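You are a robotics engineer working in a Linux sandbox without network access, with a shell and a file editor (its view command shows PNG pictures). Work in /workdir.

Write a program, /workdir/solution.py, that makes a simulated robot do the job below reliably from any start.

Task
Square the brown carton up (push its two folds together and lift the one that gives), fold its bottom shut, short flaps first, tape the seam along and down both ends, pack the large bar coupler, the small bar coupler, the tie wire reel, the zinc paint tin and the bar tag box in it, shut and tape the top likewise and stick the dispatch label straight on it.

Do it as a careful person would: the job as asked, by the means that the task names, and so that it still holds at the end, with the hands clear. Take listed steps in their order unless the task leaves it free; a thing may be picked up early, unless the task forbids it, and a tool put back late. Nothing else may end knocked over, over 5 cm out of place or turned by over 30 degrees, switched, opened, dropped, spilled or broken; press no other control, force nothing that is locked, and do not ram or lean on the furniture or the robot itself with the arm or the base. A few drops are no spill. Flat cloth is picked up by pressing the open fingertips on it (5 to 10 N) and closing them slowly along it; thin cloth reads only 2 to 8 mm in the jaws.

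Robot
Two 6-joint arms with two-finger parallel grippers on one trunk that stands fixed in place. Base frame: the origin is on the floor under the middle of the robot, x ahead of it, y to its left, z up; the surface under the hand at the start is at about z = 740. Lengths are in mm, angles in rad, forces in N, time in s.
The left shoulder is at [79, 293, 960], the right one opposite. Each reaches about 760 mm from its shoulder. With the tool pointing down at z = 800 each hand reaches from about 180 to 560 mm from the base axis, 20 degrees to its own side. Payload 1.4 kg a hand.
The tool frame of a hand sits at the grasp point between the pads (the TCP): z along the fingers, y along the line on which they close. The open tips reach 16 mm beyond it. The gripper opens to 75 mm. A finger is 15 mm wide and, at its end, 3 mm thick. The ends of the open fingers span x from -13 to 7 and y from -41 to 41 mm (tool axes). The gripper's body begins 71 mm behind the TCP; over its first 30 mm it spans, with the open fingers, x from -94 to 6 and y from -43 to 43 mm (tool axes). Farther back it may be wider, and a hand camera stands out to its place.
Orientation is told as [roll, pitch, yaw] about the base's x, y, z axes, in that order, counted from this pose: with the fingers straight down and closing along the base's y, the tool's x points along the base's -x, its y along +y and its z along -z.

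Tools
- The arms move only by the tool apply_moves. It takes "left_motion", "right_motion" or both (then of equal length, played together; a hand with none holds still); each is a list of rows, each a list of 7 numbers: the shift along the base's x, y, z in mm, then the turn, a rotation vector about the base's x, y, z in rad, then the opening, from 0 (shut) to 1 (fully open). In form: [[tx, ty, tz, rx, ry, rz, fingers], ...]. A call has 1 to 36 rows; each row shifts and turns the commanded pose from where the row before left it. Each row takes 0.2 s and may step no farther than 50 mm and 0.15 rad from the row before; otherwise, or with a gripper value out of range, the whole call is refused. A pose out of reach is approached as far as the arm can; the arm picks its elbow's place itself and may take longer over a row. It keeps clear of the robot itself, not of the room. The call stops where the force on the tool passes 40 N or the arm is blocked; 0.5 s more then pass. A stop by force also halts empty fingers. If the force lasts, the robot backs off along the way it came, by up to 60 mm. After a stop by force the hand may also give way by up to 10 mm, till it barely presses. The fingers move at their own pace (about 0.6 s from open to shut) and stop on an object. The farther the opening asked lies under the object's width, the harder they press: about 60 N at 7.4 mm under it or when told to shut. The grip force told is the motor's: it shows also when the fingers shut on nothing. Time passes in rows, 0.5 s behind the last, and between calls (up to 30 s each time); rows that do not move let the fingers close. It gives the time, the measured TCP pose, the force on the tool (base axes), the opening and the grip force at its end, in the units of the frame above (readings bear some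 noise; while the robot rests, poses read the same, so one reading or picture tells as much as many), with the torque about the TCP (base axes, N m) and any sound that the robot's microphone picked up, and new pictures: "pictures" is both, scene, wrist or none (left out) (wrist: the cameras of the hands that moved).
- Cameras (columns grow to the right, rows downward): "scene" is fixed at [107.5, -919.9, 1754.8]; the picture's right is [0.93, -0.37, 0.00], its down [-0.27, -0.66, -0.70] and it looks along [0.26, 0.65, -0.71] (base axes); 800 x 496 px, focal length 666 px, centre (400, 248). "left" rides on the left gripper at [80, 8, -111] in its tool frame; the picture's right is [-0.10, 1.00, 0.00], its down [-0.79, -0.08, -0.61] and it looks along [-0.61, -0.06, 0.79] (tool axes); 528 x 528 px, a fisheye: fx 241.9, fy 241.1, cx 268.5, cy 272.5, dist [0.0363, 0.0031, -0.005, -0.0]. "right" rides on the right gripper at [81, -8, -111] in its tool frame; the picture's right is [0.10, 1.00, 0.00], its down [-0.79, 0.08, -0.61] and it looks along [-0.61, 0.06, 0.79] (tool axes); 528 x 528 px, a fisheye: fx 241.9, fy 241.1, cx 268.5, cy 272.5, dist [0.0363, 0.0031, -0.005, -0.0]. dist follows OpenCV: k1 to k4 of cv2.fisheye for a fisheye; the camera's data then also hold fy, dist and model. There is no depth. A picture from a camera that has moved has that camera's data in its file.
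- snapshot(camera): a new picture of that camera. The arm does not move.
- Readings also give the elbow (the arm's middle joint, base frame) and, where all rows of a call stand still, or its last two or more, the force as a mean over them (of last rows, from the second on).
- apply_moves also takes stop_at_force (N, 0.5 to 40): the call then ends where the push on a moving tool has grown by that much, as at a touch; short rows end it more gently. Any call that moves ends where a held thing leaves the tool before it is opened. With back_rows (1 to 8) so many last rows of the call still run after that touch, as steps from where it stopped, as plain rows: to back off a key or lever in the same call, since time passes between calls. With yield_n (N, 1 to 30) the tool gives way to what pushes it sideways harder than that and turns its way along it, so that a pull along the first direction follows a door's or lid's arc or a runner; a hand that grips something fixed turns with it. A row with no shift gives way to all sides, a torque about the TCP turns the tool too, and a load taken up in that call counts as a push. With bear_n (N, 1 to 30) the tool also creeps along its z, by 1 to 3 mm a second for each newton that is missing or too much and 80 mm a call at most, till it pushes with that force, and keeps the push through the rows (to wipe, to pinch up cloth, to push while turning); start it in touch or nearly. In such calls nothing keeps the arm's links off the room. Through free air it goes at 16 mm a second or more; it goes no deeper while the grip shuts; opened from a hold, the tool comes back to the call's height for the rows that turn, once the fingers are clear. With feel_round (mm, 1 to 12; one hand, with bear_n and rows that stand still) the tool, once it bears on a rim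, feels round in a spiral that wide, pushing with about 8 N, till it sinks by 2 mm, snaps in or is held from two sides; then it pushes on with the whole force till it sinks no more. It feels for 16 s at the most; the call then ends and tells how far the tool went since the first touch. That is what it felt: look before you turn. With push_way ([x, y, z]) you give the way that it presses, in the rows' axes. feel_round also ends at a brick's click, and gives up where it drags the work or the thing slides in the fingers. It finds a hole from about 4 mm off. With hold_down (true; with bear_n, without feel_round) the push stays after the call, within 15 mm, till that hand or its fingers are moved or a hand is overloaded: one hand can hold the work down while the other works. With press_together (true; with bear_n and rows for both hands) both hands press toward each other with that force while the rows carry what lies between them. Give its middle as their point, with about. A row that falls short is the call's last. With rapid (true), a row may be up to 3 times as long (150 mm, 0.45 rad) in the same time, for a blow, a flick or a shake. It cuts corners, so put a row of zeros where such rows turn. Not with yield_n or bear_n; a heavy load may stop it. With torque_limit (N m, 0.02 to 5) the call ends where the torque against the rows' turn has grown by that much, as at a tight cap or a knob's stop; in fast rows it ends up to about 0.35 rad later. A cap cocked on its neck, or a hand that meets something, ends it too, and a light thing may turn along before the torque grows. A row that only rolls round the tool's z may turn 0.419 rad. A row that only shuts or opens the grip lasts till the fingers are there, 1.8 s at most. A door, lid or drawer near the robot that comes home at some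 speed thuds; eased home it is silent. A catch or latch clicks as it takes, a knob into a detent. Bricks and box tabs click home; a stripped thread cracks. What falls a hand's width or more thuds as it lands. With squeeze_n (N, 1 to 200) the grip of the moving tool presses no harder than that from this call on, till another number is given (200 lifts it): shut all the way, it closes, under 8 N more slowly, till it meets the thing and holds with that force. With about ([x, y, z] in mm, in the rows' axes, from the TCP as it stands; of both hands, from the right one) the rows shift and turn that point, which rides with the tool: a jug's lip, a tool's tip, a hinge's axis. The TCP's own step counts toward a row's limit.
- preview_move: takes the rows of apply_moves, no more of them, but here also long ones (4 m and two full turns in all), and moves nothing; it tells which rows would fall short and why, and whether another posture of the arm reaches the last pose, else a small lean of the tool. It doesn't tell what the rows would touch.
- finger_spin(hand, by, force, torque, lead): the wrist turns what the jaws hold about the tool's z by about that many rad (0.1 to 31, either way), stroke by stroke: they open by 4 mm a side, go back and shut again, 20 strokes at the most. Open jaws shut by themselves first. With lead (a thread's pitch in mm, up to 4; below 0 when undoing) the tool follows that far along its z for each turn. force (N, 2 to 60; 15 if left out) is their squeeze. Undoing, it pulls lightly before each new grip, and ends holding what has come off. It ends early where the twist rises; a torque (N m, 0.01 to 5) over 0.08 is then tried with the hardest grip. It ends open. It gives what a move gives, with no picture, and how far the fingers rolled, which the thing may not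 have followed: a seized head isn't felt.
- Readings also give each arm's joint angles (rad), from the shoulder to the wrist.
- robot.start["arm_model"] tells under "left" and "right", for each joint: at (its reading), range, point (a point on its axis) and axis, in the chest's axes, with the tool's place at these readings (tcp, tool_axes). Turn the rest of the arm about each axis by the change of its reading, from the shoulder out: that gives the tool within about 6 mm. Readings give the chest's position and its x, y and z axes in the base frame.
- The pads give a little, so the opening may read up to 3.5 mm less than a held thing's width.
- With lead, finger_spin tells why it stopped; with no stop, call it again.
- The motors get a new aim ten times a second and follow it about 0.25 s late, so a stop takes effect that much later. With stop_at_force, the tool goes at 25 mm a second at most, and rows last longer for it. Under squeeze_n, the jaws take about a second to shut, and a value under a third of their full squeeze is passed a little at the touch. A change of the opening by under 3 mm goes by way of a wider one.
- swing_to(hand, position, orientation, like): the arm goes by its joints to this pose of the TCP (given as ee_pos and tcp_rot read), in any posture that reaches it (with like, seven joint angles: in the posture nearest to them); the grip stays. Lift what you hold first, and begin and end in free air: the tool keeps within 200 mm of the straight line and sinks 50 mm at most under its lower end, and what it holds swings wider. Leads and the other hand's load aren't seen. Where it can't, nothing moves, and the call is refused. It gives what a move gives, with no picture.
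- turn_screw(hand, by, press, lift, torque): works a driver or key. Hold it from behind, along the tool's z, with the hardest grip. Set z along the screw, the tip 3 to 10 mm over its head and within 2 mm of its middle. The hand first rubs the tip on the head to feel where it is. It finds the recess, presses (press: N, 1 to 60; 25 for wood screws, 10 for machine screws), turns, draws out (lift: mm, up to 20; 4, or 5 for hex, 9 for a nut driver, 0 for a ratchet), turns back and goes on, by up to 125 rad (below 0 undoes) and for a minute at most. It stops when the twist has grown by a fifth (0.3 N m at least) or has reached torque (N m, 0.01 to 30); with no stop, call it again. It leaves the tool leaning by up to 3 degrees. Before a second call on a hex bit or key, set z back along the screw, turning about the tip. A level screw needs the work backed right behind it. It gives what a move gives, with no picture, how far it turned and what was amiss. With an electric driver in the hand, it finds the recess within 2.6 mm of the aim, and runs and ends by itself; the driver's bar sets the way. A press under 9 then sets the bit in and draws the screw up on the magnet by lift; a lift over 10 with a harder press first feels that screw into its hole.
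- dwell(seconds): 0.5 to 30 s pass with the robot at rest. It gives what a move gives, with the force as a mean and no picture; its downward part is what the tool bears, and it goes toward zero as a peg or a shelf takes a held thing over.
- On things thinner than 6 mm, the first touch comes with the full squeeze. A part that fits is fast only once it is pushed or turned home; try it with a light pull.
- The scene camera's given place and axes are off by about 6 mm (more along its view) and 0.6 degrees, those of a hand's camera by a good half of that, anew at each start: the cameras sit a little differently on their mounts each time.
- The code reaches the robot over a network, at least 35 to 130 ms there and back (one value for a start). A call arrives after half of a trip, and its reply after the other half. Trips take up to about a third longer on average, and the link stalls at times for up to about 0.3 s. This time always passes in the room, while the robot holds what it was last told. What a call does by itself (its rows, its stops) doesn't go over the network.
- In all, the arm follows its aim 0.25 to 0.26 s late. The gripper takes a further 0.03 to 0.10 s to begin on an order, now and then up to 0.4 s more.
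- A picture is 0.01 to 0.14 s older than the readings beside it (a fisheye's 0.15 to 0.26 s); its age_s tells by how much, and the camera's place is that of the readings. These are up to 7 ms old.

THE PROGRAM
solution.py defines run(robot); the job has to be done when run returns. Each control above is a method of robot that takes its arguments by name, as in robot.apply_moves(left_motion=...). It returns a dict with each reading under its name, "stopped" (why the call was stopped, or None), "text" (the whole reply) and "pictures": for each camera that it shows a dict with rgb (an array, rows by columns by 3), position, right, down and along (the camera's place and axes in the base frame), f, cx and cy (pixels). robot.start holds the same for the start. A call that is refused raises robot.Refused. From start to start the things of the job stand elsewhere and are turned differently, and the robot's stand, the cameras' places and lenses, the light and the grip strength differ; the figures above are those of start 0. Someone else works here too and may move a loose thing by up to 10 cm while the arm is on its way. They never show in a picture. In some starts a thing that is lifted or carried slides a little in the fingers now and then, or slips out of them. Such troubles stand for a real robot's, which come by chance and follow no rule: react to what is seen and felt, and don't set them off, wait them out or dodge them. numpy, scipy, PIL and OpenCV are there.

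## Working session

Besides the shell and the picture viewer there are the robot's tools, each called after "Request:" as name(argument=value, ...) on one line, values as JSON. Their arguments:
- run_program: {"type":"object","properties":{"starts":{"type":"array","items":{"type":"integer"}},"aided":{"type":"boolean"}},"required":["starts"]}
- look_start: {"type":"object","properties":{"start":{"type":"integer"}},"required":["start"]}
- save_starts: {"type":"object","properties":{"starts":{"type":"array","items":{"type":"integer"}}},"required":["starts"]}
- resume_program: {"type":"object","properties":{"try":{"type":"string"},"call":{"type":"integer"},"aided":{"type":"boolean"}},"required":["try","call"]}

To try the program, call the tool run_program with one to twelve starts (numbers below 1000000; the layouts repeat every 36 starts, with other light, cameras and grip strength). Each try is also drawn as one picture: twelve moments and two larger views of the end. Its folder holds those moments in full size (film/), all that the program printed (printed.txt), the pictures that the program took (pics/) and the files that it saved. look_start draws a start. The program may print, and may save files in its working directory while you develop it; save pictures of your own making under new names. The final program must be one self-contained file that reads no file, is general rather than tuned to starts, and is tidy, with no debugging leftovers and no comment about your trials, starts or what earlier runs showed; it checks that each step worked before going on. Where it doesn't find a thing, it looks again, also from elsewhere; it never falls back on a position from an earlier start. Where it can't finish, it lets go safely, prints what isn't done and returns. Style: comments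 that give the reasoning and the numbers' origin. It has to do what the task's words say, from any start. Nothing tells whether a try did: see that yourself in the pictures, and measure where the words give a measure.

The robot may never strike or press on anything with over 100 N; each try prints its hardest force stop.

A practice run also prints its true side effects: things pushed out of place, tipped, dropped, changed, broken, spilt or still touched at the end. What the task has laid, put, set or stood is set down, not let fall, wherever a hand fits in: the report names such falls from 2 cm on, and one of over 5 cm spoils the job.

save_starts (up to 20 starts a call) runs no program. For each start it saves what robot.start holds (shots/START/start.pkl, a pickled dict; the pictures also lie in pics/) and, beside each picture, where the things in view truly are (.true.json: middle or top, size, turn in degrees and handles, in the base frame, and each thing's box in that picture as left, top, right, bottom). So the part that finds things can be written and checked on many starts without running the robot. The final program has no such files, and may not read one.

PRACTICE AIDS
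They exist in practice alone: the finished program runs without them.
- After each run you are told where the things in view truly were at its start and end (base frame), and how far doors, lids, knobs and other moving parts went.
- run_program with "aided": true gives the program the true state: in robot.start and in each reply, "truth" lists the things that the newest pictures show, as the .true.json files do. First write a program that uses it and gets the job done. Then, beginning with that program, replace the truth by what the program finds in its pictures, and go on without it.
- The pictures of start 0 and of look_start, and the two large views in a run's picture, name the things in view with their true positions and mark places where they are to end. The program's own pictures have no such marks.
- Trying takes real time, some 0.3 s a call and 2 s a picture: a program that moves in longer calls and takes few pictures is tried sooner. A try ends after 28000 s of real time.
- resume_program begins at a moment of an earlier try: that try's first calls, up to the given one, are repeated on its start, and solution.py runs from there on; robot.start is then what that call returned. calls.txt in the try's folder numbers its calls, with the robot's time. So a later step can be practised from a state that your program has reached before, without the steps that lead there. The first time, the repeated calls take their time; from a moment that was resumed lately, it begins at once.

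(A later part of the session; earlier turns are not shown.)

```bash
cd /workdir; cat src/50_vision.py src/55_calibrate.py
```

```text
# ---------------------------------------------------------------------------------------------
# Seeing
# ---------------------------------------------------------------------------------------------

# Warmth and greenness (see tint) of each material, and how far they stray. A camera's colour
# cast shifts all tints alike; it is measured on the card and taken off.
TINTS = {"card": ((0.48, 0.06), (0.2, 0.1)), "bench": ((-0.085, 0.03), (0.075, 0.06)),
         "yellow": ((1.35, 0.52), (0.6, 0.3)), "brass": ((0.72, 0.25), (0.38, 0.15)),
         "blue": ((-0.7, -0.02), (0.5, 0.15)), "green": ((-0.25, 0.45), (0.3, 0.36)),
         "steel": ((0.06, 0.005), (0.135, 0.09)), "red": ((0.95, -0.38), (0.6, 0.28)),
         "tape": ((1.0, 0.13), (0.45, 0.15)), "grey": ((-0.07, 0.01), (0.24, 0.1)),
         "brown": ((0.68, 0.07), (0.48, 0.14))}  # card in any shade, bare or taped


def tint(rgb):
    """Warmth (red over blue), greenness and brightness as logarithms, so that exposure and
    shading change the last alone."""
    red, green, blue = np.moveaxis(np.log(rgb + 8.0), -1, 0)
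    return np.stack([red - blue, green - (red + blue) / 2, (red + green + blue) / 3], -1)


def likeness(colours, material):
    """From 0 to 1, how much the colours look like the material. Brightness is counted from the
    bench's, and matters for black and white alone."""
    if material == "black":
        return likeness(colours, "grey") * np.clip(-4 * colours[..., 2] - 1.6, 0, 1)
    if material == "white":
        return likeness(colours, "steel") * np.clip(5 * colours[..., 2], 0, 1)
    centre, spread = TINTS[material]
    return np.clip(2 - 2 * norm((colours[..., :2] - centre) / spread), 0, 1)


def ray_hits(prism, origin, directions):
    """How far along each ray the prism begins; infinite for those that miss it."""
    sides = unit(np.roll(prism.outline, -1, 0) - prism.outline)[:, ::-1] * vec(1, -1)
    normals = np.vstack([np.c_[sides, np.zeros(len(sides))], UP, -UP])
    reach = np.r_[(sides * prism.outline).sum(1), prism.half, prism.half]
    slope = directions @ prism.frame.axes @ normals.T + 1e-12
    crossing = (reach - normals @ prism.frame.local(origin)) / slope
    enter = np.where(slope < 0, crossing, 0).max(-1)
    return np.where(enter < np.where(slope > 0, crossing, np.inf).min(-1), enter, np.inf)


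def stretches(prism, eye, length, shown):
    """The middles and spans, in the prism's frame, of stretches of its edges. An edge counts if
    shown(one, other) holds for whether its two faces are turned to the eye."""
    ring = prism.outline
    step, to_eye = np.roll(ring, -1, 0) - ring, eye[:2] - ring
    facing = step[:, 1] * to_eye[:, 0] > step[:, 0] * to_eye[:, 1]
    top, foot = (np.c_[ring, np.full(len(ring), z)] for z in (prism.half, -prism.half))
    rim = np.r_[(np.not_equal if prism.round else shown)(facing, np.roll(facing, 1)),
                shown(facing, eye[2] > prism.half), shown(facing, eye[2] < -prism.half)]
    starts = np.vstack([foot, top, foot])[rim]
    edges = np.vstack([top, np.roll(top, -1, 0), np.roll(foot, -1, 0)])[rim] - starts
    counts = np.round(norm(edges) / length).astype(int)
    spans = np.repeat(edges / np.maximum(counts, 1)[:, None], counts, 0)
    steps = np.concatenate([np.arange(n) + 0.5 for n in [0, *counts]])
    return np.repeat(starts, counts, 0) + steps[:, None] * spans, spans


class View:
    """A picture, and how the arms stood when it was taken."""

    def __init__(self, rig, camera, picture):
        self.camera, self.lens = camera, picture
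        self.rgb = np.ascontiguousarray(picture["rgb"])
        self.given = Frame(vec(*picture["position"]), Rotation.from_matrix(
            np.column_stack([picture[axis] for axis in ("right", "down", "along")])).as_matrix())
        self.stance = {arm.name: (arm.read[None], arm.effort[None], arm.gap) for arm in rig.arms}
        colours = tint(cv2.resize(self.rgb, None, fx=0.25, fy=0.25, interpolation=cv2.INTER_AREA))
        card = colours[(likeness(colours, "card") > 0.2) & (colours[..., 2] > 4.3)]
        if len(card) > rig.casts.get(camera, (200,))[0]:  # the more card in view, the surer
            rig.casts[camera] = len(card), np.median(card[:, :2], 0) - TINTS["card"][0]
        self.cast = vec(*rig.casts.get(camera, (0, (0, 0)))[1], 0)
        bench = colours[(likeness(colours - self.cast, "bench") > 0.9) & (colours[..., 2] > 4.3)]
        self.cast[2] = np.median(bench[:, 2]) if len(bench) > 200 else 4.9
        self.frame = self.robot_balls = None
        self.place(rig)

    def place(self, rig):
        """Work out where the camera and the arms truly were, by the present calibration."""
        self.frame = self.given.child(rig.scene_faults[:3], rotation(rig.scene_faults[3:]))
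        balls = []
        for arm in rig.arms:
            read, effort, gap = self.stance[arm.name]
            balls += [group[0] for group in arm.balls(arm.true_joints(read, effort), gap)]
            if arm.name == self.camera:
                self.frame = hand_cameras(arm, [self], arm.faults)[0]
        balls = np.vstack(balls)
        self.robot_balls = balls[norm(balls[:, :3] - self.frame.origin) > 60]

    def project(self, points):
        local, lens = self.frame.local(points), self.lens
        if lens.get("model") == "fisheye":
            off = norm(local[..., :2]) + 1e-9
            angle = np.minimum(np.arctan2(off, local[..., 2]), 1.6)
            scale = angle * np.polyval([*lens["dist"][::-1], 1], angle ** 2) / off
        else:
            scale = 1 / np.maximum(local[..., 2], 1)
        return (local[..., :2] * scale[..., None] * vec(lens["f"], lens.get("fy", lens["f"]))
                + vec(lens["cx"], lens["cy"]))

    def colours(self, pixels):
        pixels = pixels.astype(np.float32)
        rgb = cv2.remap(self.rgb, pixels[..., 0], pixels[..., 1], cv2.INTER_LINEAR,
                        borderMode=cv2.BORDER_REPLICATE)
        return tint(rgb.astype(np.float32)) - self.cast.astype(np.float32)

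    def covers(self, pixels):
        inside = ((pixels > 3) & (pixels < np.array(self.rgb.shape[1::-1]) - 4)).all(-1)
        if self.lens.get("model") == "fisheye":  # it is black outside a circle
            inside &= norm(pixels - vec(self.lens["cx"], self.lens["cy"])) < 262
        return inside

    def sees(self, points, others=()):
        """Which points lie in the picture and behind neither the robot nor the `others`."""
        rays = points - self.frame.origin
        depth, rays = norm(rays), unit(rays)
        seen = self.covers(self.project(points))
        centres = self.robot_balls[:, :3] - self.frame.origin
        along = rays @ centres.T
        seen &= ~((norm(centres) ** 2 - along ** 2 < (1.1 * self.robot_balls[:, 3] + 3) ** 2)
                  & (along > 0) & (along < depth[..., None])).any(-1)
        for prism in (*others, *TRUNK):
            seen &= ray_hits(prism, self.frame.origin, rays) > depth
        return seen

    def outline(self, prisms, others, spacing):
        """Points on the outline that the prisms together show: the prism of each, its place on
        that prism, its pixel and the outward direction in the picture."""
        owners, spots, points, outward = [], [], [], []
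        for index, prism in enumerate(prisms):
            eye = prism.frame.local(self.frame.origin)
            local, edges = stretches(prism, eye, spacing, np.not_equal)
            normal = unit(np.cross(edges, local - eye))
            normal *= np.sign((normal * local).sum(1))[:, None]
            owners.append(np.full(len(local), index))
            spots.append(local)
            points.append(prism.frame.world(local))
            outward.append(normal @ prism.frame.axes.T)
        owners, spots, points, outward = map(np.concatenate, (owners, spots, points, outward))
        keep = self.sees(points, others)
        pixel_size = norm(points - self.frame.origin)[:, None] / self.lens["f"]
        for prism, pixels in itertools.product(prisms, (0.7, 3.0)):
            keep[keep] = np.isinf(ray_hits(
                prism, self.frame.origin,
                (points + pixels * pixel_size * outward - self.frame.origin)[keep]))
        pixels = self.project(points[keep])
        return (owners[keep], spots[keep], pixels,
                unit(self.project((points + outward)[keep]) - pixels))


def card_edges(colours):
    """How much each profile (a row of colours, half a pixel apart) steps from card to other."""
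    warmth = np.clip(colours[..., 0], -0.15, 0.6)
    inside = np.roll(gaussian_filter1d(warmth, 2, axis=1), 5, 1) > 0.28
    return -gaussian_filter1d(warmth, 2, axis=1, order=1) * inside / 0.018


def paper_edges(colours):
    """The same from white to darker or warmer. The outermost step alone counts, not the print."""
    white = colours[..., 2] - np.abs(colours[..., 0])
    white = np.maximum.accumulate(white[:, ::-1], axis=1)[:, ::-1]
    return -gaussian_filter1d(white, 1.6, axis=1, order=1) / 0.025


def any_edges(colours):
    """The same for a step of any kind. Steps of tint count more, as shadows make none."""
    return norm(gaussian_filter1d(colours, 1.6, axis=1, order=1) * vec(2, 3, 1)) / 0.025


def robust_step(residuals, x, spread, scale):
    """One Gauss-Newton step with Cauchy weights and a prior of `spread` around zero.
    It returns the new x and the information that the residuals alone hold."""
    base = residuals(x)
    slopes = np.stack([(residuals(x + d) - base) / d.sum() for d in np.diag(spread * 1e-3)], -1)
    step, information = np.zeros(len(x)), np.zeros((len(x), len(x)))
    for _ in range(4):
        weights = 1 / (1 + ((base + slopes @ step) / scale) ** 2)
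        information = slopes.T @ (weights[:, None] * slopes)
        step = -np.linalg.solve(information + np.diag(spread ** -2.0),
                                slopes.T @ (weights * base) + x / spread ** 2)
    return x + step, information


@dataclass(frozen=True)
class Fit:
    x: np.ndarray
    information: np.ndarray
    support: float  # the share of the outline that lies on an edge in the pictures
    count: int  # of so many points in all


def fit(views, model, spread, reach, edges=card_edges, others=(), spacing=9.0):
    """Vary x so that the outline of the prisms model(x) lies on edges in the views. The edges are
    looked for within `reach` mm at first, then ever more narrowly."""
    spread = np.array(spread, float)
    x, information, hits = np.zeros(len(spread)), np.zeros((len(spread),) * 2), np.zeros(0)
    for width in np.geomspace(reach, 2.5, 3 + int(2 * math.log2(reach / 2.5))):
        prisms, matches, hits = model(x), [], []
        for view in views:
            owners, spots, pixels, normals = view.outline(prisms, others, spacing)
            if not len(owners):
                continue
            span = max(2.0, width * view.lens["f"] / norm(prisms[0].frame.local(view.frame.origin)))
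            offsets = np.arange(-math.ceil(span) - 4, math.ceil(span) + 4.1, 0.5)
            strength = edges(view.colours(pixels[:, None] + offsets[:, None] * normals[:, None]))
            peak = (strength > np.roll(strength, 1, 1)) & (strength >= np.roll(strength, -1, 1))
            merit = np.minimum(strength, 3) * peak * (1 - 0.5 * (offsets / span) ** 2)
            pick = (merit * (np.abs(offsets) <= span)).argmax(1)
            before, at, after = (strength[np.arange(len(pick)), pick + i] for i in (-1, 0, 1))
            found = (at > 1) & (pick > 0)
            offset = offsets[pick] + 0.25 * (after - before) / (2 * at - before - after + 1e-6)
            matches.append((view, owners[found], spots[found], normals[found] * 2 / span,
                            (pixels + offset[:, None] * normals)[found]))
            hits.append(found & (np.abs(offset) < span))
        hits = np.concatenate(hits + [[]])
        if hits.sum() < 6:
            break

        def residuals(trial):
            frames = [prism.frame for prism in model(trial)]
            origins, axes = np.array([f.origin for f in frames]), np.array([f.axes for f in frames])
            return np.concatenate([
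                ((v.project(origins[own] + (axes[own] @ on[..., None])[..., 0]) - edge) * n).sum(1)
                for v, own, on, n, edge in matches])
        x, information = robust_step(residuals, x, spread, 0.6)
    return Fit(x, information, hits.sum() / max(len(hits), 20), len(hits))


def edge_points(view, prism, length, shown):
    """Five points on each stretch of the prism's edges (see stretches)."""
    centres, spans = stretches(prism, prism.frame.local(view.frame.origin), length, shown)
    return prism.frame.world(centres[:, None] + np.linspace(-0.4, 0.4, 5)[:, None] * spans[:, None])


def sharpness(view, points, aside=0.0):
    """From 0 to 1, how plain a step of colour lies on each stretch, or so many pixels aside of it.
    Averaged along a stretch, even steel on the grey bench stands out of the grain."""
    pixels = view.project(points)
    across = unit(pixels[..., 4:, :] - pixels[..., :1, :])[..., ::-1] * vec(1, -1)
    # These weights answer to a step but not to the even slope of a shadow.
    steps = sum(weight * view.colours((pixels + (aside + offset) * across).reshape(len(points), -1, 2))
                for offset, weight in ((-3.6, 0.5), (-1.2, -1.5), (1.2, 1.5), (3.6, -0.5)))
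    return 1 - 1 / (1 + (norm(steps.reshape(points.shape).mean(-2)) / 0.06) ** 1.5)


def snap(rig, view, good, others):
    """Shift and turn a good until its edges lie on steps of colour in the view. It returns how
    plain the steps are and the change of x, y and yaw."""
    middle, edges = good.frame.origin, edge_points(view, good.prisms()[0], 14, np.logical_or)
    points = edges[view.sees(edges, others).all(1)] - middle
    if len(points) < 0.55 * len(edges):
        return 0.0, ZERO

    def merits(changes):
        return sharpness(view, middle + points @ about(2, -np.radians(changes[:, None, 2]))
                         + changes[:, None, None] * vec(1, 1, 0)).mean(1)

    spread = vec(12, 12, 18 * (not good.round))
    changes = rig.random.uniform(-spread, spread, (600 if good.round else 2500, 3))
    for width in (0.1, 0.05, 0.02):
        best = changes[np.argsort(-merits(changes))[:10]]
        changes = np.vstack([best, rig.random.normal(best.repeat(20, 0), width * spread)])
    merit = merits(changes)
    return merit.max(), changes[merit.argmax()]


def hand_cameras(arm, views, faults):
    """Where a hand's camera truly was for these views, if the arm has these faults."""
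    read, effort = (np.vstack([view.stance[arm.name][i] for view in views]) for i in (0, 1))
    told, skew = Posture(arm.side, read), rotation(faults[15:18])
    return [tool.child((view.given.origin - tcp) @ axes + faults[12:15],
                       skew @ axes.T @ view.given.axes)
            for view, tcp, axes, tool in zip(views, told.tcp, told.axes,
                                             arm.tools(arm.true_joints(read, effort, faults), faults))]


def look(rig, *cameras):
    return [View(rig, camera, rig.robot.snapshot(camera=camera)["pictures"][camera])
            for camera in cameras]


def nearest(views, point, count):
    """The views that show the place best."""
    return sorted(views, key=lambda view: (not view.sees(point[None])[0],
                                           norm(view.frame.origin - point) / view.lens["f"]))[:count]


class Plan:
    """A grid over the bench, onto which views are laid as if seen from above."""

    def __init__(self, views, low, high, cell, others=()):
        self.views, self.cell, self.others = views, cell, others
        self.xy = np.stack(np.meshgrid(*(np.arange(a, b, cell) for a, b in zip(low, high)),
                                       indexing="ij"), -1)

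    def evidence(self, height, *materials):
        """For each cell, the share of the views that show one of the materials at this height.
        Near and steep views count most."""
        points = np.dstack([self.xy, np.full(self.xy.shape[:2], height)])
        coarse, total, weights = points[1::3, 1::3], 0, 1e-6
        for view in nearest(self.views, coarse.mean((0, 1)), 12):
            rays = view.frame.origin - coarse
            weight = view.sees(coarse, self.others) * np.clip(
                view.lens["f"] * rays[..., 2] / norm(rays) ** 2, 0, 0.6) ** 2
            weight = cv2.resize(weight, self.xy.shape[1::-1], interpolation=cv2.INTER_NEAREST)
            colours = cv2.blur(view.colours(view.project(points)), (2, 2), anchor=(0, 0))
            colours = cv2.blur(colours, (2, 2), anchor=(1, 1))
            total = total + weight * np.max([likeness(colours, m) for m in materials], 0)
            weights = weights + weight
        return total / weights

    def match(self, patches, yaws, allowed=True, foot=BENCH):
        """Where a pattern fits best. Each patch is a prism, placed about the origin, and the
        materials that are to show within it but not on a rim around it.
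        It returns the score (1 at best), x, y and yaw."""
        layers = []
        for prism, *materials in patches:
            rim = min(30, 0.5 * prism.extent[:2].min())
            reach = (norm(prism.frame.origin[:2]) + norm(prism.extent[:2]) + rim) // self.cell + 1
            offsets = np.stack(np.mgrid[-reach:reach + 1, -reach:reach + 1], -1) * self.cell
            height = prism.frame.origin[2]
            layers.append((prism, rim, np.dstack([offsets, np.full(offsets.shape[:2], height)]),
                           self.evidence(foot + height, *materials).astype(np.float32)))
        best = (-np.inf, 0, 0, 0)
        for yaw in yaws:
            scores = 0
            for prism, rim, offsets, evidence in layers:
                beyond = prism.distance(offsets @ rz(yaw))
                within = np.clip(0.5 - beyond / self.cell, 0, 1)
                around = (1 - within) * (beyond < rim)
                scores = scores + allowed / len(layers) * cv2.filter2D(
                    evidence, -1, within / within.sum() - around / around.sum(),
                    borderType=cv2.BORDER_CONSTANT)
            cell = np.unravel_index(scores.argmax(), scores.shape)
            best = max(best, (float(scores[cell]), *self.xy[cell], yaw))
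        return best


def patch(height, length, width=None, at=(0, 0)):
    """A level rectangle, or without a width a disc, at this height above a thing's foot."""
    frame = Frame(vec(*at[:2], height), np.eye(3))
    return block("", frame, (length, width, 99)) if width else rod("", frame, length, 99)
# ---------------------------------------------------------------------------------------------
# Calibrating on the flat carton
# ---------------------------------------------------------------------------------------------

SCENE_SPREAD = vec(6, 6, 10, 0.01, 0.01, 0.01)  # the task gives 6 mm and 0.6 degrees
VIEW_SCATTER = vec(0.7, 0.7, 0.7, 0.003, 0.003, 0.003)  # play in the joints, blur of the edges
WORKPLACE = ((0, -900), (950, 550))  # all that the arms can reach, and a little more


@dataclass(frozen=True)
class Sighting:
    """The carton's frame in the frame of one view's camera, and weights for its errors."""
    view: View
    frame: Frame
    weights: np.ndarray


def spot_flat_carton(views):
    """The flat carton, to a centimetre or so: a card-coloured rectangle of its size."""
    outline = patch(10, 2 * (LONG_RIM + FLAP), LENGTH + WIDTH)
    score, x, y, yaw = Plan(views, *WORKPLACE, 6).match([(outline, "card")], range(-90, 90, 3))
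    return Carton(x, y, yaw) if score > 0.45 else None


def sight(rig, view, reach):
    """Fit the carton to one view in all six degrees of freedom."""
    frame, prisms = rig.carton.frame, rig.carton.prisms()

    def moved(x):
        new = frame.child(x[:3], rotation(x[3:]))
        return [replace(prism, frame=new.child(frame.local(prism.frame.origin),
                                               frame.axes.T @ prism.frame.axes))
                for prism in prisms]
    result = fit([view], moved, [reach] * 3 + [reach / 600] * 3, reach)
    if result.support < 0.6 or result.count < 40:
        return None
    found = frame.child(result.x[:3], rotation(result.x[3:]))
    # Neighbouring points of an edge err alike, so six of them count as one.
    loose = np.diag([1e-4] * 3 + [1.0] * 3)
    scatter = np.linalg.inv(result.information + loose) * 1.5 + np.diag(VIEW_SCATTER ** 2)
    return Sighting(view, Frame(view.frame.local(found.origin), view.frame.axes.T @ found.axes),
                    np.linalg.cholesky(np.linalg.inv(scatter)).T)


def adjust(rig, sightings):
    """Find the faults of arms and cameras with which all sightings put the carton in one place.
    It returns the sightings that then fit within three times their expected scatter."""
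    if not sightings:
        return []
    carton, n = rig.carton, len(FAULT_SPREAD)
    groups = [[s for s in sightings if s.view.camera == camera]
              for camera in ("left", "right", "scene")]

    def placed(x):
        return replace(carton, x=carton.x + x[-3], y=carton.y + x[-2], yaw=carton.yaw + x[-1])

    def residuals(x):
        cameras = []
        for i, arm in enumerate(rig.arms):
            if groups[i]:
                cameras += hand_cameras(arm, [s.view for s in groups[i]],
                                        USUAL_FAULTS + x[i * n:i * n + n])
        cameras += [s.view.given.child(x[-9:-6], rotation(x[-6:-3])) for s in groups[2]]
        frame, ordered = placed(x).frame, sum(groups, [])
        found = [camera.child(s.frame.origin, s.frame.axes) for camera, s in zip(cameras, ordered)]
        errors = np.c_[frame.local(np.array([f.origin for f in found])),
                       turn_between(frame.axes, np.array([f.axes for f in found])) @ frame.axes]
        return np.concatenate([s.weights @ error for s, error in zip(ordered, errors)])

    x = np.r_[rig.left.faults - USUAL_FAULTS, rig.right.faults - USUAL_FAULTS,
              rig.scene_faults, ZERO]
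    for scale in (8, 2.5):
        x, _ = robust_step(residuals, x, np.r_[FAULT_SPREAD, FAULT_SPREAD, SCENE_SPREAD,
                                               50, 50, 10], scale)
    rig.left.faults, rig.right.faults = USUAL_FAULTS + x[:n], USUAL_FAULTS + x[n:2 * n]
    rig.scene_faults = x[-9:-3]
    misfit = np.sqrt((residuals(x).reshape(-1, 6) ** 2).mean(1))
    rig.note(placed(x))
    return list(itertools.compress(sum(groups, []), misfit < 3))


def vantages(rig, arm, target, berth, aside=0):
    """Random aims, with their joint angles, from which the hand's camera sees the target. Given
    `aside`, they lie so far to the arm's own side of it, which keeps the two arms apart."""
    draw, aims = rig.random.uniform, []
    for _ in range(1500):
        axes = pointing(-arm.side * draw(-50, 100), draw(15, 90), draw(-150, 150))
        near = target + vec(draw(-100, 100), arm.side * draw(aside - 110, 170), draw(0, 100))
        aim = Aim(near - draw(110, 300) * axes[:, 2], axes, arm.aim.gap if arm.load else 0)
        # The fingers hide what lies far to their side of the camera's view.
        sight_line = unit(aim.tool.local(target) - HAND_BODY[-1, :3])
        if (abs(sight_line[1]) < 0.5 and -0.3 < sight_line[0] < 0.15
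                and (not aside or arm.side * (aim.point - target)[1] > aside)):
            aims.append(aim)
    q, spare = arm.solve(aims)
    good = np.flatnonzero(spare > 0.2)
    good = good[rig.gauge(arm, beside=not aside)(q[good], 0) > berth] if len(good) else good
    if not len(good):
        raise Setback(f"the {arm.name} camera cannot get a view")
    return [aims[i] for i in good], q[good]


def tour(rig, arm, count, berth):
    """Views of the carton with joint angles as unlike as can be: only then can the offsets of the
    six joints be told apart."""
    aims, q = vantages(rig, arm, rig.carton.frame.origin, berth, aside=110)
    here, weights = arm.true_joints()[0], vec(2, 2, 1.5, 1, 1.2, 0.5)
    chosen, ordered = [], []
    for _ in range(count):
        chosen.append(norm((q[:, None] - np.vstack([here, *q[chosen]])) * weights).min(1).argmax())
    while chosen:  # always on to the nearest one
        chosen.sort(key=lambda i: -np.abs(q[i] - here).max())
        here = q[chosen[-1]]
        ordered.append(aims[chosen.pop()])
    return ordered


def calibrate(rig, views):
    """Calibrate on the flat carton. It adds to `views` those that it takes."""
    # Until the things are found, keep above the tallest of them everywhere, and away from the
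    # instruction board, which stands a hand's width behind the carton.
    rig.fixtures = [block("things", Frame(BENCH * UP, np.eye(3)), (3e3, 3e3, 2 * SIZES[FEEDER][2]))]
    rig.things = {}
    carton = spot_flat_carton(views)
    if carton is None:
        rig.travel({arm: vantages(rig, arm, vec(400, 0, BENCH), 80, 110)[0][0] for arm in rig.arms})
        raise Setback("no flat carton is to be seen")
    rig.fixtures.append(block("board", rig.note(carton).ground.child((370, 0, 150)), (240, 520, 320)))
    sightings = []
    for count, berth, reach in ((4, 50, 45), (6, 20, 20)):  # the second round can go nearer
        new = []
        for aims in zip(*[tour(rig, arm, count, berth) for arm in rig.arms]):
            rig.travel(dict(zip(rig.arms, aims)), berth)
            new += look(rig, "left", "right")
        new += look(rig, "scene")
        views += new
        sightings += filter(None, (sight(rig, view, reach) for view in new))
        good = [sighting.view for sighting in adjust(rig, sightings)]
        for arm in rig.arms:  # this fails, too, if someone has moved the carton meanwhile
            fits = [view in good for view in new if view.camera == arm.name]
            if np.mean(fits) < 0.6 or not any(view in good for view in new[-3:-1]):
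                raise Setback("the views of the carton do not agree")
    for view in views:
        view.place(rig)
```

```bash
cd /workdir; cat src/57_survey.py src/58_handle.py src/60_square.py
```

```text
# ---------------------------------------------------------------------------------------------
# Finding the things
# ---------------------------------------------------------------------------------------------

MATERIALS = {LARGE: ("steel",), SMALL: ("brass",), TAGS: ("yellow",), TIN: ("steel", "green"),
             REEL: ("blue", "white"), FEEDER: ("black", "white"), GUN: ("red",)}


def pattern(thing):
    """What a thing looks like from above. A cut at half height lies within its outline from
    wherever it is seen."""
    name, (length, width, height) = thing.name, thing.size
    level = partial(patch, length=length, width=None if thing.round else max(width, 24))
    patches = [(level(height / 2), *MATERIALS[name])]
    if name == GUN and thing.lie == FLAT:
        patches.append((patch(height / 2, 108, at=TAPE_ROLL), "tape", "red"))
    elif name == GUN:  # the side plate hides half of the roll and some of the handle
        patches = [(patch(height / 2, 100, 24, (-13, 0)), "red"),
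                   (patch(height - 8, 80, 44, (TAPE_ROLL[0], -56)), "tape", "red")]
    elif name == FEEDER:
        patches += [(level(10), "black"), (patch(height, *SIZES[LABEL][:2], (LABEL_LEAD, 0)), "white")]
    elif name == TIN:
        patches += [(level(5), "green"), (level(height), "steel")][:1 + thing.round]
    elif name == REEL:
        patches = [(level(height), "blue"), (level(height), *MATERIALS[name])]
    return patches


def find_bench(rig, views):
    """The bench top is the rectangle around the bench-coloured patch that holds the carton."""
    plan = Plan(views, (0, -1100), (1200, 800), 8)
    bare = (plan.evidence(BENCH, "bench") - plan.evidence(BENCH, "black") > 0.4).astype(np.uint8)
    _, labels = cv2.connectedComponents(cv2.morphologyEx(bare, cv2.MORPH_OPEN, np.ones((3, 3))))
    around = labels[norm(plan.xy - rig.carton.frame.origin[:2]) < 350]
    counts = np.bincount(around[around > 0], minlength=labels.max() + 1)
    if counts.max() < 300:
        raise Setback("the bench is not to be seen")
    cells = plan.xy[counts[labels] > 0.2 * counts.max()]
    (x, y), size, yaw = cv2.minAreaRect(cells.astype(np.float32))
    if size[0] > size[1]:
        size, yaw = size[::-1], yaw + 90
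    return block("bench", Frame(vec(x, y, BENCH), rz(wrap(yaw, 180))), (*size, 999))


def find_board(rig, views):
    """The instruction board, 420 by 300 mm, stands behind the carton and leans back."""
    carton = rig.carton
    middle = carton.frame(0, 60, -300)[:2]
    plan = Plan(views, middle - 450, middle + 450, 6, carton.prisms())
    score, x, y, yaw = plan.match([(patch(3, 60, 420), "steel")],
                                  carton.yaw + np.arange(-45, 46, 3), norm(plan.xy - middle) < 200)
    foot = Frame(vec(x, y, BENCH), rz(yaw)).child((-30, 0, 0), ry(20))
    return [block("board", foot.child((30, 0, 150)), (60, 440, 320))] if score > 0.15 else []


def search(rig, views, known, reach):
    """How surely the views show a thing within `reach` of where it was known (over 0 means that
    they do), and where."""
    name, middle, patches = known.name, known.frame.origin[:2], pattern(known)
    others = [prism for thing in rig.things.values() if thing.name != name
              for prism in thing.prisms()]
    corners = rig.bench.frame.world(BOX_CORNERS * rig.bench.extent)[:, :2]
    span = reach + max(norm(p.frame.origin[:2]) + norm(p.extent[:2]) for p, *_ in patches)
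    low, high = np.clip([middle - span, middle + span], corners.min(0), corners.max(0))
    plan = Plan(views, low - 30, high + 30, 3 if name in GOODS else 5,
                [prism for prism in others if prism.distance(vec(*middle, BENCH)) < span + 150])
    points = np.dstack([plan.xy, np.full(plan.xy.shape[:2], BENCH + 10)])
    overhang = 20 if name == GUN else -10  # the gun's handle may stand out over the bench's edge
    allowed = ((rig.bench.distance(points) < overhang) & (norm(plan.xy - middle) < reach)
               & (rig.carton.covers(points) == (known.foot >= FLOOR)))
    for board in rig.fixtures:  # its pictures are not the things
        allowed &= (np.abs(board.frame.local(points)[..., :2] - (200, 0)) > (240, 230)).any(-1)
    yaws = {GUN: range(-180, 180, 4), FEEDER: range(90, 270, 5)}.get(
        name, known.yaw + np.arange(-90, 90, 6))
    score, x, y, yaw = plan.match(patches, [known.yaw] if known.round else yaws, allowed, known.foot)
    print(f"  search {name} {known.lie} {known.foot:.0f} {score:.2f}", I([x, y]), end="")  # DEV
    guesses = [replace(known, x=x, y=y, yaw=yaw)] * (score > 0.22)
    if name in GOODS and name in rig.things and name not in rig.fallen:  # steel shows little colour
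        guesses.append(known)
    merit, thing = max((pin_down(rig, views, guess, others) for guess in guesses),
                       key=lambda pair: pair[0], default=(0, known))
    print(f" -> {merit:.2f}", I([thing.x, thing.y, thing.yaw]), "true", I(TRUTH.get(name.replace("tape", "red tape"), {}).get("centre", ())))  # DEV
    return merit - (0.55 if name == GUN else 0.64), thing


def pin_down(rig, views, thing, others):
    """How well the edges of a thing that is roughly known show in the views, and its place."""
    views = nearest(views, thing.frame.origin, 4)
    if thing.name in GOODS:
        snaps = [pair for pair in (snap(rig, view, thing, others) for view in views) if pair[0]]
        merit = np.mean([merit for merit, _ in snaps] or 0)
        return merit, thing.changed(next((by for each, by in snaps if each > 0.85 * merit), ZERO))
    reach, edges = (10, card_edges) if thing.name == GUN else (20, paper_edges)
    result = fit(views, lambda by: thing.changed(by).prisms()[thing.name == FEEDER:3], (5, 5, 6),
                 reach, edges, others + thing.prisms()[3:], 6.0)
    return result.support, thing.changed(result.x)


def look_afresh(rig, target, facing=UP, arm=None):
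    """Views of a place from somewhere else, by the hand on whose side of the carton it lies."""
    arm = arm or (rig.left if target[1] > rig.carton.y - 50 else rig.right)
    aims, _ = vantages(rig, arm, target, 60)  # things may not be where they should: keep well off
    rays = unit(np.array([aim.tool(*HAND_BODY[-1, :3]) for aim in aims]) - target)
    hidden = np.any([ray_hits(prism, target + 30 * facing, rays) < 300
                     for prism in rig.carton.prisms()], 0)
    aside = np.abs([ray @ aim.axes[:, 1] for ray, aim in zip(rays, aims)])
    merits = rays @ facing - hidden - 0.4 * aside + 0.3 * rig.random.random(len(aims))
    rig.travel({arm: aims[merits.argmax()]}, 55)
    return look(rig, arm.name, "scene")


def locate(rig, name, views, reach=140, *guesses):
    """Find a thing where it was last seen or, as someone may move it by 100 mm, around there."""
    guesses = guesses or [rig.things[name]]
    for turn, more in enumerate((0, 0, 100, 100, 300, 600, 600)):
        merit, thing = max((search(rig, views, guess, reach + more) for guess in guesses),
                           key=lambda pair: pair[0])
        if merit > 0:
            return rig.note(thing)
        thing = (thing, guesses[0])[turn % 2]
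        views = look_afresh(rig, thing.frame.world(thing.centre))
    raise Setback(f"the {name} is not to be seen")


def find_fallen(rig, name):
    """A thing that has slipped may lie any way up, and if it is a good, in the carton, too."""
    known = rig.things[name]
    lies = {GUN: [ON_BACK], REEL: [ON_SIDE], TIN: [ON_SIDE], TAGS: [ON_SIDE, ON_END]}.get(name, [ON_END])
    feet, views = [BENCH], look(rig, "scene", "left", "right")
    if name in GOODS and rig.carton.lower == SHUT and apart(known, rig.carton) < 220:
        feet.append(FLOOR)
        views += look_afresh(rig, rig.carton.ground(0, 0, 20), UP, rig.right)[:1]
    for reach in (300, 40):  # roughly at first, then from close by
        views += look_afresh(rig, known.frame.world(known.centre))[:1]
        known = locate(rig, name, views, reach,
                       *[replace(known, foot=foot, lie=lie) for foot in feet for lie in (FLAT, *lies)])


class Shadowgraph:
    """Where a view shows card, on a screen that stands in the carton and faces the camera."""
    CELL, HALF = 7, 50

    def __init__(self, view, middle, others):
        ray = middle - view.frame.origin
        right = unit(np.cross(ray, UP))
        self.frame = Frame(view.frame.origin, np.c_[right, np.cross(unit(ray), right), unit(ray)])
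        self.depth = norm(ray)
        rows, columns = np.mgrid[-self.HALF:self.HALF + 1, -self.HALF:self.HALF + 1] * self.CELL
        points = self.frame.world(np.dstack([columns, rows, np.full(rows.shape, self.depth)]))
        colours = view.colours(view.project(points))
        self.seen = view.sees(points, others)
        self.card = self.seen & (likeness(colours, "brown") > 0.3)

    def shadow(self, plates):
        local = self.frame.local(plates)
        cells = local[..., :2] / np.maximum(local[..., 2:], 20) * self.depth / self.CELL + self.HALF
        canvas = np.zeros(self.seen.shape, np.uint8)
        for outline in np.round(cells * 8).astype(np.int32):
            cv2.fillConvexPoly(canvas, outline, 1, shift=3)
        return self.seen & (canvas > 0)


def measure_flap(views, carton, side):
    """The carton with a long flap at the angle at which its free edges show best."""
    name, angles = f"carton upper {side} flap", np.arange(-20, 80, 2)
    others = [prism for prism in carton.prisms() if prism.name != name]
    flaps = [prism for angle in angles for prism in carton.folded(**{side: angle}).prisms()
             if prism.name == name]
    merits = -np.minimum(np.abs(angles - carton.upper[SIDES.index(side)]) / 15, 2)
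    for view in views:
        edges = [edge_points(view, flap, 20, np.not_equal) for flap in flaps]
        owners, edges = np.repeat(range(len(edges)), [len(each) for each in edges]), np.vstack(edges)
        free = norm(carton.flap(side, 0).local(edges[:, 2])[:, ::2]) > 25
        seen = free & view.sees(edges[:, ::4], others).all(1)
        if seen.any():
            merits += np.max([np.bincount(owners[seen], sharpness(view, edges[seen], aside) - 0.5,
                                          len(angles)) for aside in (-1.5, 0, 1.5)], 0)
    return carton.folded(**{side: float(angles[gaussian_filter1d(merits, 0.8).argmax()])})


def match_carton(rig, views, guess):
    """The carton like `guess` that the views show, and how well they show it (1 at best)."""
    others = [prism for name, thing in rig.things.items() if name in (GUN, FEEDER)
              for prism in thing.prisms()]
    screens = [Shadowgraph(view, guess.frame.origin, others) for view in views]
    plate = np.array([(0, 1, 1), (0, -1, 1), (0, -1, -1), (0, 1, -1)])

    def shadows(carton):
        plates = np.array([prism.frame.world(plate * prism.extent) for prism in carton.prisms()])
        return [(screen.shadow(plates), screen.card) for screen in screens]

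    def merit(change):
        return sum(2 * (shadow & card).sum() - shadow.sum()
                   for shadow, card in shadows(guess.changed(change))) - 8 * norm(change / spread) ** 2

    # Keep the best of many random changes and draw new ones around them, ever nearer.
    stiff = guess.taped or guess.corner < 8
    spread = vec(45, 45, 15, 1e-3 if stiff else 12 if guess.lying else 5)
    best = [(merit(0 * spread), 0 * spread)]
    for width in np.geomspace(1, 0.08, 10):
        tries = [best[i % len(best)][1] + rig.random.normal(0, width * spread) for i in range(32)]
        best = sorted(best + [(merit(x), x) for x in tries], key=lambda pair: -pair[0])[:4]
    carton = guess.changed(best[0][1])
    for sides in [(), SIDES[2:]][:1 + (not guess.lying and guess.upper != SHUT)]:
        for side in sides:
            carton = measure_flap(views, carton, side)
        result = fit(views, lambda x: carton.changed(x).prisms(), spread / 5, 10, others=others)
        carton = carton.changed(result.x)
    both = either = 0
    for shadow, card in shadows(carton):
        near = cv2.dilate(shadow.astype(np.uint8), np.ones((13, 13))) > 0
        both, either = both + (shadow & card).sum(), either + (shadow | card & near).sum()
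    print(f"  match {both / max(either, 200):.2f} {result.support:.2f} {result.count}", I([carton.x, carton.y, carton.yaw, carton.corner, *carton.upper[2:]]))  # DEV
    return carton, min(both / max(either, 200), result.support)


def locate_carton(rig, views, *guesses):
    """Fit the carton to the hands' views and the scene: as it is known, or as one of the guesses."""
    views, guesses = views + look(rig, "scene"), [rig.carton, *guesses]
    for turn in (0, 35, -35, 0):
        carton, quality = max((match_carton(rig, views, guess) for guess in guesses),
                              key=lambda pair: pair[1])
        if quality > 0.7:
            return rig.note(carton)
        if quality > 0.45:
            rig.note(carton)
        guesses.append(carton.changed((0, 0, turn)))
        views = look_afresh(rig, rig.carton.frame.origin)
    raise Setback("the carton does not look as it should")


def survey(rig):
    """Calibrate, then find the bench and all that is on it."""
    views = look(rig, "scene", "left", "right")
    calibrate(rig, views)
    rig.bench, rig.fixtures = find_bench(rig, views), find_board(rig, views)
    # The plainest things come first, so that their places are ruled out for the others.
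    for name in (GUN, FEEDER, TAGS, REEL, TIN, SMALL, LARGE):
        aside = -380 if name == GUN else 420
        locate(rig, name, views, 300, Thing(name, rig.carton.x, rig.carton.y + aside, 0))
# ---------------------------------------------------------------------------------------------
# Handling things
# ---------------------------------------------------------------------------------------------

def line_up(rig, relook, way, choices, arms, cost=None, **rules):
    """Bring the hands to the beginning of the best way(arm, *choice) and look from there. It
    returns each arm's choice, once the thing that relook(views) finds has stayed in its place."""
    for _ in range(4):
        chosen, beside = {}, len(arms) == 1
        for arm in arms[::-1]:
            chosen[arm] = rig.best(arm, partial(way, arm), choices(arm) if callable(choices) else choices,
                                   cost, **{"beside": beside, **rules})
            beside = way(arm, *chosen[arm])[::2]
        rig.travel({arm: way(arm, *chosen[arm])[0] for arm in arms})
        before = {arm: arm.aim for arm in rig.arms}
        relook(look(rig, *[arm.name for arm in arms]))
        strayed = [arm for arm in rig.arms if arm.aim is not before[arm]]  # for a second look
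        park(rig, *[arm for arm in strayed if arm not in arms])
        starts = {arm: way(arm, *chosen[arm])[0] for arm in arms}
        if all(norm(aim.point - before[arm].point) < 12
               and norm(turn_between(aim.axes, before[arm].axes)) < 0.15 for arm, aim in starts.items()):
            rig.travel({arm: starts[arm] for arm in arms if arm in strayed})
            return chosen
    raise Setback("the thing does not stay in its place")


def park(rig, *arms):
    rig.travel({arm: PARKED[arm.name] for arm in arms
                if norm(arm.aim.point - PARKED[arm.name].point) > 1})


def lower(rig, arm, way, *more):
    """Go down a way, with a halt to make sure of the aim before its last 20 mm."""
    low = [aim for aim in way if aim.point[2] < way[-1].point[2] + 20]
    rig.move({arm: way[:-len(low)]})
    rig.settle(arm, within=2)
    rig.move({arm: [*low, *more]}, 45)


def take(rig, arm, name, width, held, down, *up):
    """Come down around a thing, grasp it and lift it."""
    lower(rig, arm, down)
    if arm.lag[2] > 9:
        raise Setback(f"a finger has come down on the {name}")
    rig.grasp(arm, rig.things[name], width, held)
    rig.move({arm: [aim.but(gap=0) for aim in up]}, 60)


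def put(rig, arm, thing, down, up):
    """Set the load down as `thing` by the way `down`, and leave it by the way `up`."""
    lower(rig, arm, [aim.but(gap=0) for aim in down], down[-1].but(gap=0, force=-2.5 * UP))
    if arm.lag[2] > 12 + 10 * rig.attempt:
        raise Setback(f"the {thing.name} has come down on something")
    rig.release(arm, thing, down[-1].gap)
    rig.move({arm: up})
# ---------------------------------------------------------------------------------------------
# Squaring the carton up
# ---------------------------------------------------------------------------------------------

def at_fold(carton, arm, along, pitch, corner=None, raised=0.0, push=0.0):
    """The shut fingertips in the groove of the left or the right fold of the lying carton.

    Between the two folds lies a crease that stays on the bench. The right fold rises about it
    as the corner opens; the left one can be `raised` about it."""
    corner = carton.corner if corner is None else corner
    crease = carton.ground.child((along, WIDTH / 2 * cos(carton.corner) - LENGTH / 2, 0))
    left = crease(0, LENGTH * cos(raised) - 1, LENGTH * sin(raised))
    right = crease(0, 3 - WIDTH * cos(corner), CARD + WIDTH * sin(corner))
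    # Leaning by 33 degrees, the fingers meet the card with the very edge of their tips.
    lean = -33 - 0.6 * raised if arm.side > 0 else 33 + 0.1 * corner
    return Aim(left if arm.side > 0 else right, crease.axes @ rx(lean) @ ry(-pitch) @ DOWNWARD,
               force=arm.side * push * unit(right - left))


FOLD_CHOICES = list(itertools.product((-24, -12, 0, 12, 24), (0, 5, 10, 15, 20, 28)))
AT_CARTON = {"ignore": ("carton",), "touch": ("bench",), "beside": False}


def squaring_way(carton, arm, along, pitch):
    """The poses of squaring in outline, to judge the room by."""
    hold = partial(at_fold, carton, arm, along, pitch)
    beside = hold().shifted(carton.ground.axes @ vec(0, 11 * arm.side, 0))
    return [beside.shifted(55 * UP), beside, hold(push=15), hold(45, push=6), hold(90, 0, 5),
            hold(90, 50, 2), hold(78).shifted(carton.ground.axes @ vec(0, 60 * arm.side, 30))][:7 - (arm.side > 0)]


def squaring_room(rig, carton, arm, ignore=()):
    ways = [squaring_way(carton, arm, along, pitch) for along, pitch in FOLD_CHOICES
            if pitch in (10, 20)]
    return rig.rate(arm, ways, **{**AT_CARTON, "ignore": ("carton", *ignore)}).max()


def room_around(rig, carton, ignore=()):
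    """How far the carton keeps from the other things."""
    points = np.vstack([prism.hull() for prism in carton.prisms()])
    return min(min(shape.distance(points).min(),
                   min(prism.distance(shape.frame.origin) for prism in carton.prisms()))
               for shape in rig.obstacles(("carton", *ignore, *[good.name for good in rig.packed])))


def slide_flat(rig):
    """If the hands cannot get at both folds, take the flat carton by its side edges and slide it
    to the nearest place where they can. It returns whether that was needed."""
    def workable(carton, room):
        return all(squaring_room(rig, carton, arm, GOODS) > room for arm in rig.arms[::-1])

    def on_the_way(change, share):
        return rig.carton.changed(share * vec(*change))

    if workable(rig.carton, 8):
        return False
    changes = sorted(itertools.product(range(-120, 181, 20), range(-60, 181, 15), range(-40, 56, 5)),
                     key=lambda change: norm(change * vec(1, 1, 2)))
    tight = min(room_around(rig, rig.carton, GOODS), 12) - 4
    change = next((change for change in changes
                   if abs(on_the_way(change, 1).yaw) < 25
                   and rig.bench.distance(on_the_way(change, 1).ground.origin) < -110
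                   and all(room_around(rig, on_the_way(change, s), GOODS) > tight for s in (1, 0.6, 0.3))
                   and workable(on_the_way(change, 1), 14)), None)
    if change is None:
        raise Setback("there is no place where both hands reach the folds")
    goal = on_the_way(change, 1)
    print("  slide", change)  # DEV

    def hold(carton, arm, along, lean, pitch, roll, out=0):
        return Aim(carton.ground(along, arm.side * ((LENGTH + WIDTH) / 2 + 2 + out), 4),
                   carton.ground.axes @ rx(-lean * arm.side) @ ry(-pitch) @ DOWNWARD
                   @ rz(-arm.side * roll))

    def way(arm, *choice):
        beside = hold(rig.carton, arm, *choice, 10)
        return [beside.shifted(60 * UP), beside, hold(goal, arm, *choice, 8)]

    choices = list(itertools.product(range(-120, 121, 24), (4, 15), (0, 15, 30, 45),
                                     (-70, -50, 0, 45, 90)))
    make_room(rig, lambda gone: min(
        room_around(rig, goal, gone) - 5,
        rig.rate(rig.left, [way(rig.left, *choice) for choice in choices],
                 **{**AT_CARTON, "ignore": ("carton", *gone)}).max() - 3), goal)
    chosen = line_up(rig, partial(locate_carton, rig), way, choices, rig.arms,
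                     lambda along, lean, pitch, roll: abs(along) / 12 - lean / 3
                     + (pitch + abs(roll)) / 20, **AT_CARTON)
    rig.move({arm: way(arm, *chosen[arm])[:2] for arm in rig.arms})
    ways = {arm: [] for arm in rig.arms}
    change = goal.x - rig.carton.x, goal.y - rig.carton.y, goal.yaw - rig.carton.yaw
    # 4 N hold it well, and are less than half of what would make it buckle.
    for share, push in ((0, 0), (0, 4), (0.5, 4), (1, 4), (1, 0)):
        aims = {arm: hold(on_the_way(change, share), arm, *chosen[arm]) for arm in rig.arms}
        for arm, aim in aims.items():
            ways[arm].append(aim.but(force=push * unit(aims[rig.other(arm)].point - aim.point)))
    rig.move(ways, 45)
    rig.note(goal)
    rig.move({arm: way(arm, *chosen[arm])[1::-1] for arm in rig.arms})
    locate_carton(rig, look(rig, "left", "right"))
    return True


def unfold(rig, hold, height):
    """Push the folds of the flat carton together and lift the right one until it gives.
    The folds are 7 mm thick, so the tips take their heights from a touch of the bench."""
    left, right = rig.arms
    outward = {arm: rig.carton.ground.axes[:, 1] * arm.side for arm in rig.arms}

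    def level(arm, out, z, force=ZERO):
        return hold[arm]().but(point=vec(*(hold[arm]().point + out * outward[arm])[:2], z),
                               force=force)

    rig.move({arm: [level(arm, 11, BENCH + 55), level(arm, 11, BENCH + 8)] for arm in rig.arms})
    rig.move({arm: [level(arm, 11, BENCH + 2), level(arm, 11, BENCH + 2, -3 * UP)]
              for arm in rig.arms}, 25)
    floor = {arm: arm.tool(*TIP)[2] for arm in rig.arms}
    z = floor[right] + height
    for out in (11, 8, 5):
        rig.move({left: [level(left, out - 2, floor[left], -UP)], right: [level(right, out, z)]}, 25)
        z += floor[right] + height - right.tool(*TIP)[2]
    for push, lift in ((3, 0), (6, 0), (6, 25), (9, 25), (12, 25), (15, 25), (18, 25), (21, 25)):
        rig.move({left: [level(left, 0, floor[left], -push * outward[left] - 3 * UP)] * 4,
                  right: [level(right, 0, z + lift,
                                -push * outward[right] + (lift > 0) * (0.5 - 0.075 * push) * UP)]},
                 25)
        if -right.lag @ outward[right] - left.lag @ outward[left] > 25:
            raise Setback("a fingertip slipped off its fold")
        if right.tool(*TIP)[2] > floor[right] + height + 16:
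            return
    raise Setback("the fold does not give")


def opened(carton, corner):
    """The lying carton at another corner angle, with its lower wall where it was."""
    x, y, _ = carton.ground(0, WIDTH / 2 * (cos(carton.corner) - cos(corner)), 0)
    return replace(carton, x=x, y=y, corner=corner)


def square_up(rig):
    """Open the flat carton, and bend its corners past square so that they stay near it."""
    for _ in range(3):
        if rig.carton.corner > 8 or not slide_flat(rig):
            break
    make_room(rig, lambda gone: squaring_room(rig, rig.carton, rig.left, gone) - 5)
    chosen = line_up(rig, partial(locate_carton, rig),
                     lambda arm, *choice: squaring_way(rig.carton, arm, *choice), FOLD_CHOICES,
                     rig.arms, lambda along, pitch: abs(along) / 6 + abs(pitch - 8) / 1.5,
                     **AT_CARTON)
    carton = rig.carton
    hold = {arm: partial(at_fold, carton, arm, *chosen[arm]) for arm in rig.arms}
    if carton.corner < 8:
        unfold(rig, hold, (7.5, 6.0, 9.0)[rig.attempt % 3])
    else:
        rig.move({arm: [*squaring_way(carton, arm, *chosen[arm])[:2], hold[arm]()] for arm in rig.arms})
    corners = np.linspace(max(carton.corner, 11), 90, 12)[1:]
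    rig.maybe = [opened(carton, corner) for corner in (27, 55, 79)]
    rig.move({arm: [hold[arm](c, 0, np.interp(c, (11, 35, 60, 90), (11, 6, 4, 2.5))) for c in corners]
              for arm in rig.arms}, 45)
    # Let go now, the corners would spring back to 27 degrees; bent to their end at 135 they rest
    # near 80. Raising the left fold does that without the carton leaning over the things.
    angles = [*np.linspace(0, 47, 11), *np.linspace(42, 1, 8)]
    inward = -carton.ground.axes[:, 1]
    rig.move({rig.right: [hold[rig.right](90).but(force=-7.5 * UP)],
              rig.left: [hold[rig.left](90, a).but(force=(2.2 - a / 50) * inward
                                                   + (0 < i < 11) * (1.5 - a / 100) * UP)
                         for i, a in enumerate(angles)]}, 75)
    fold = hold[rig.right](78)
    rig.move({rig.left: [hold[rig.left]().shifted(35 * UP - 12 * inward)],
              rig.right: [fold, fold.shifted(25 * UP + 20 * inward),
                          fold.shifted(35 * UP + 60 * inward)]}, 45)
    rig.note(opened(carton, 79))
    locate_carton(rig, look(rig, "left", "right"), opened(carton, 35))
    if rig.carton.corner < 68:
        raise Setback(f"the corners sprang back to {rig.carton.corner:.0f} degrees")
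```

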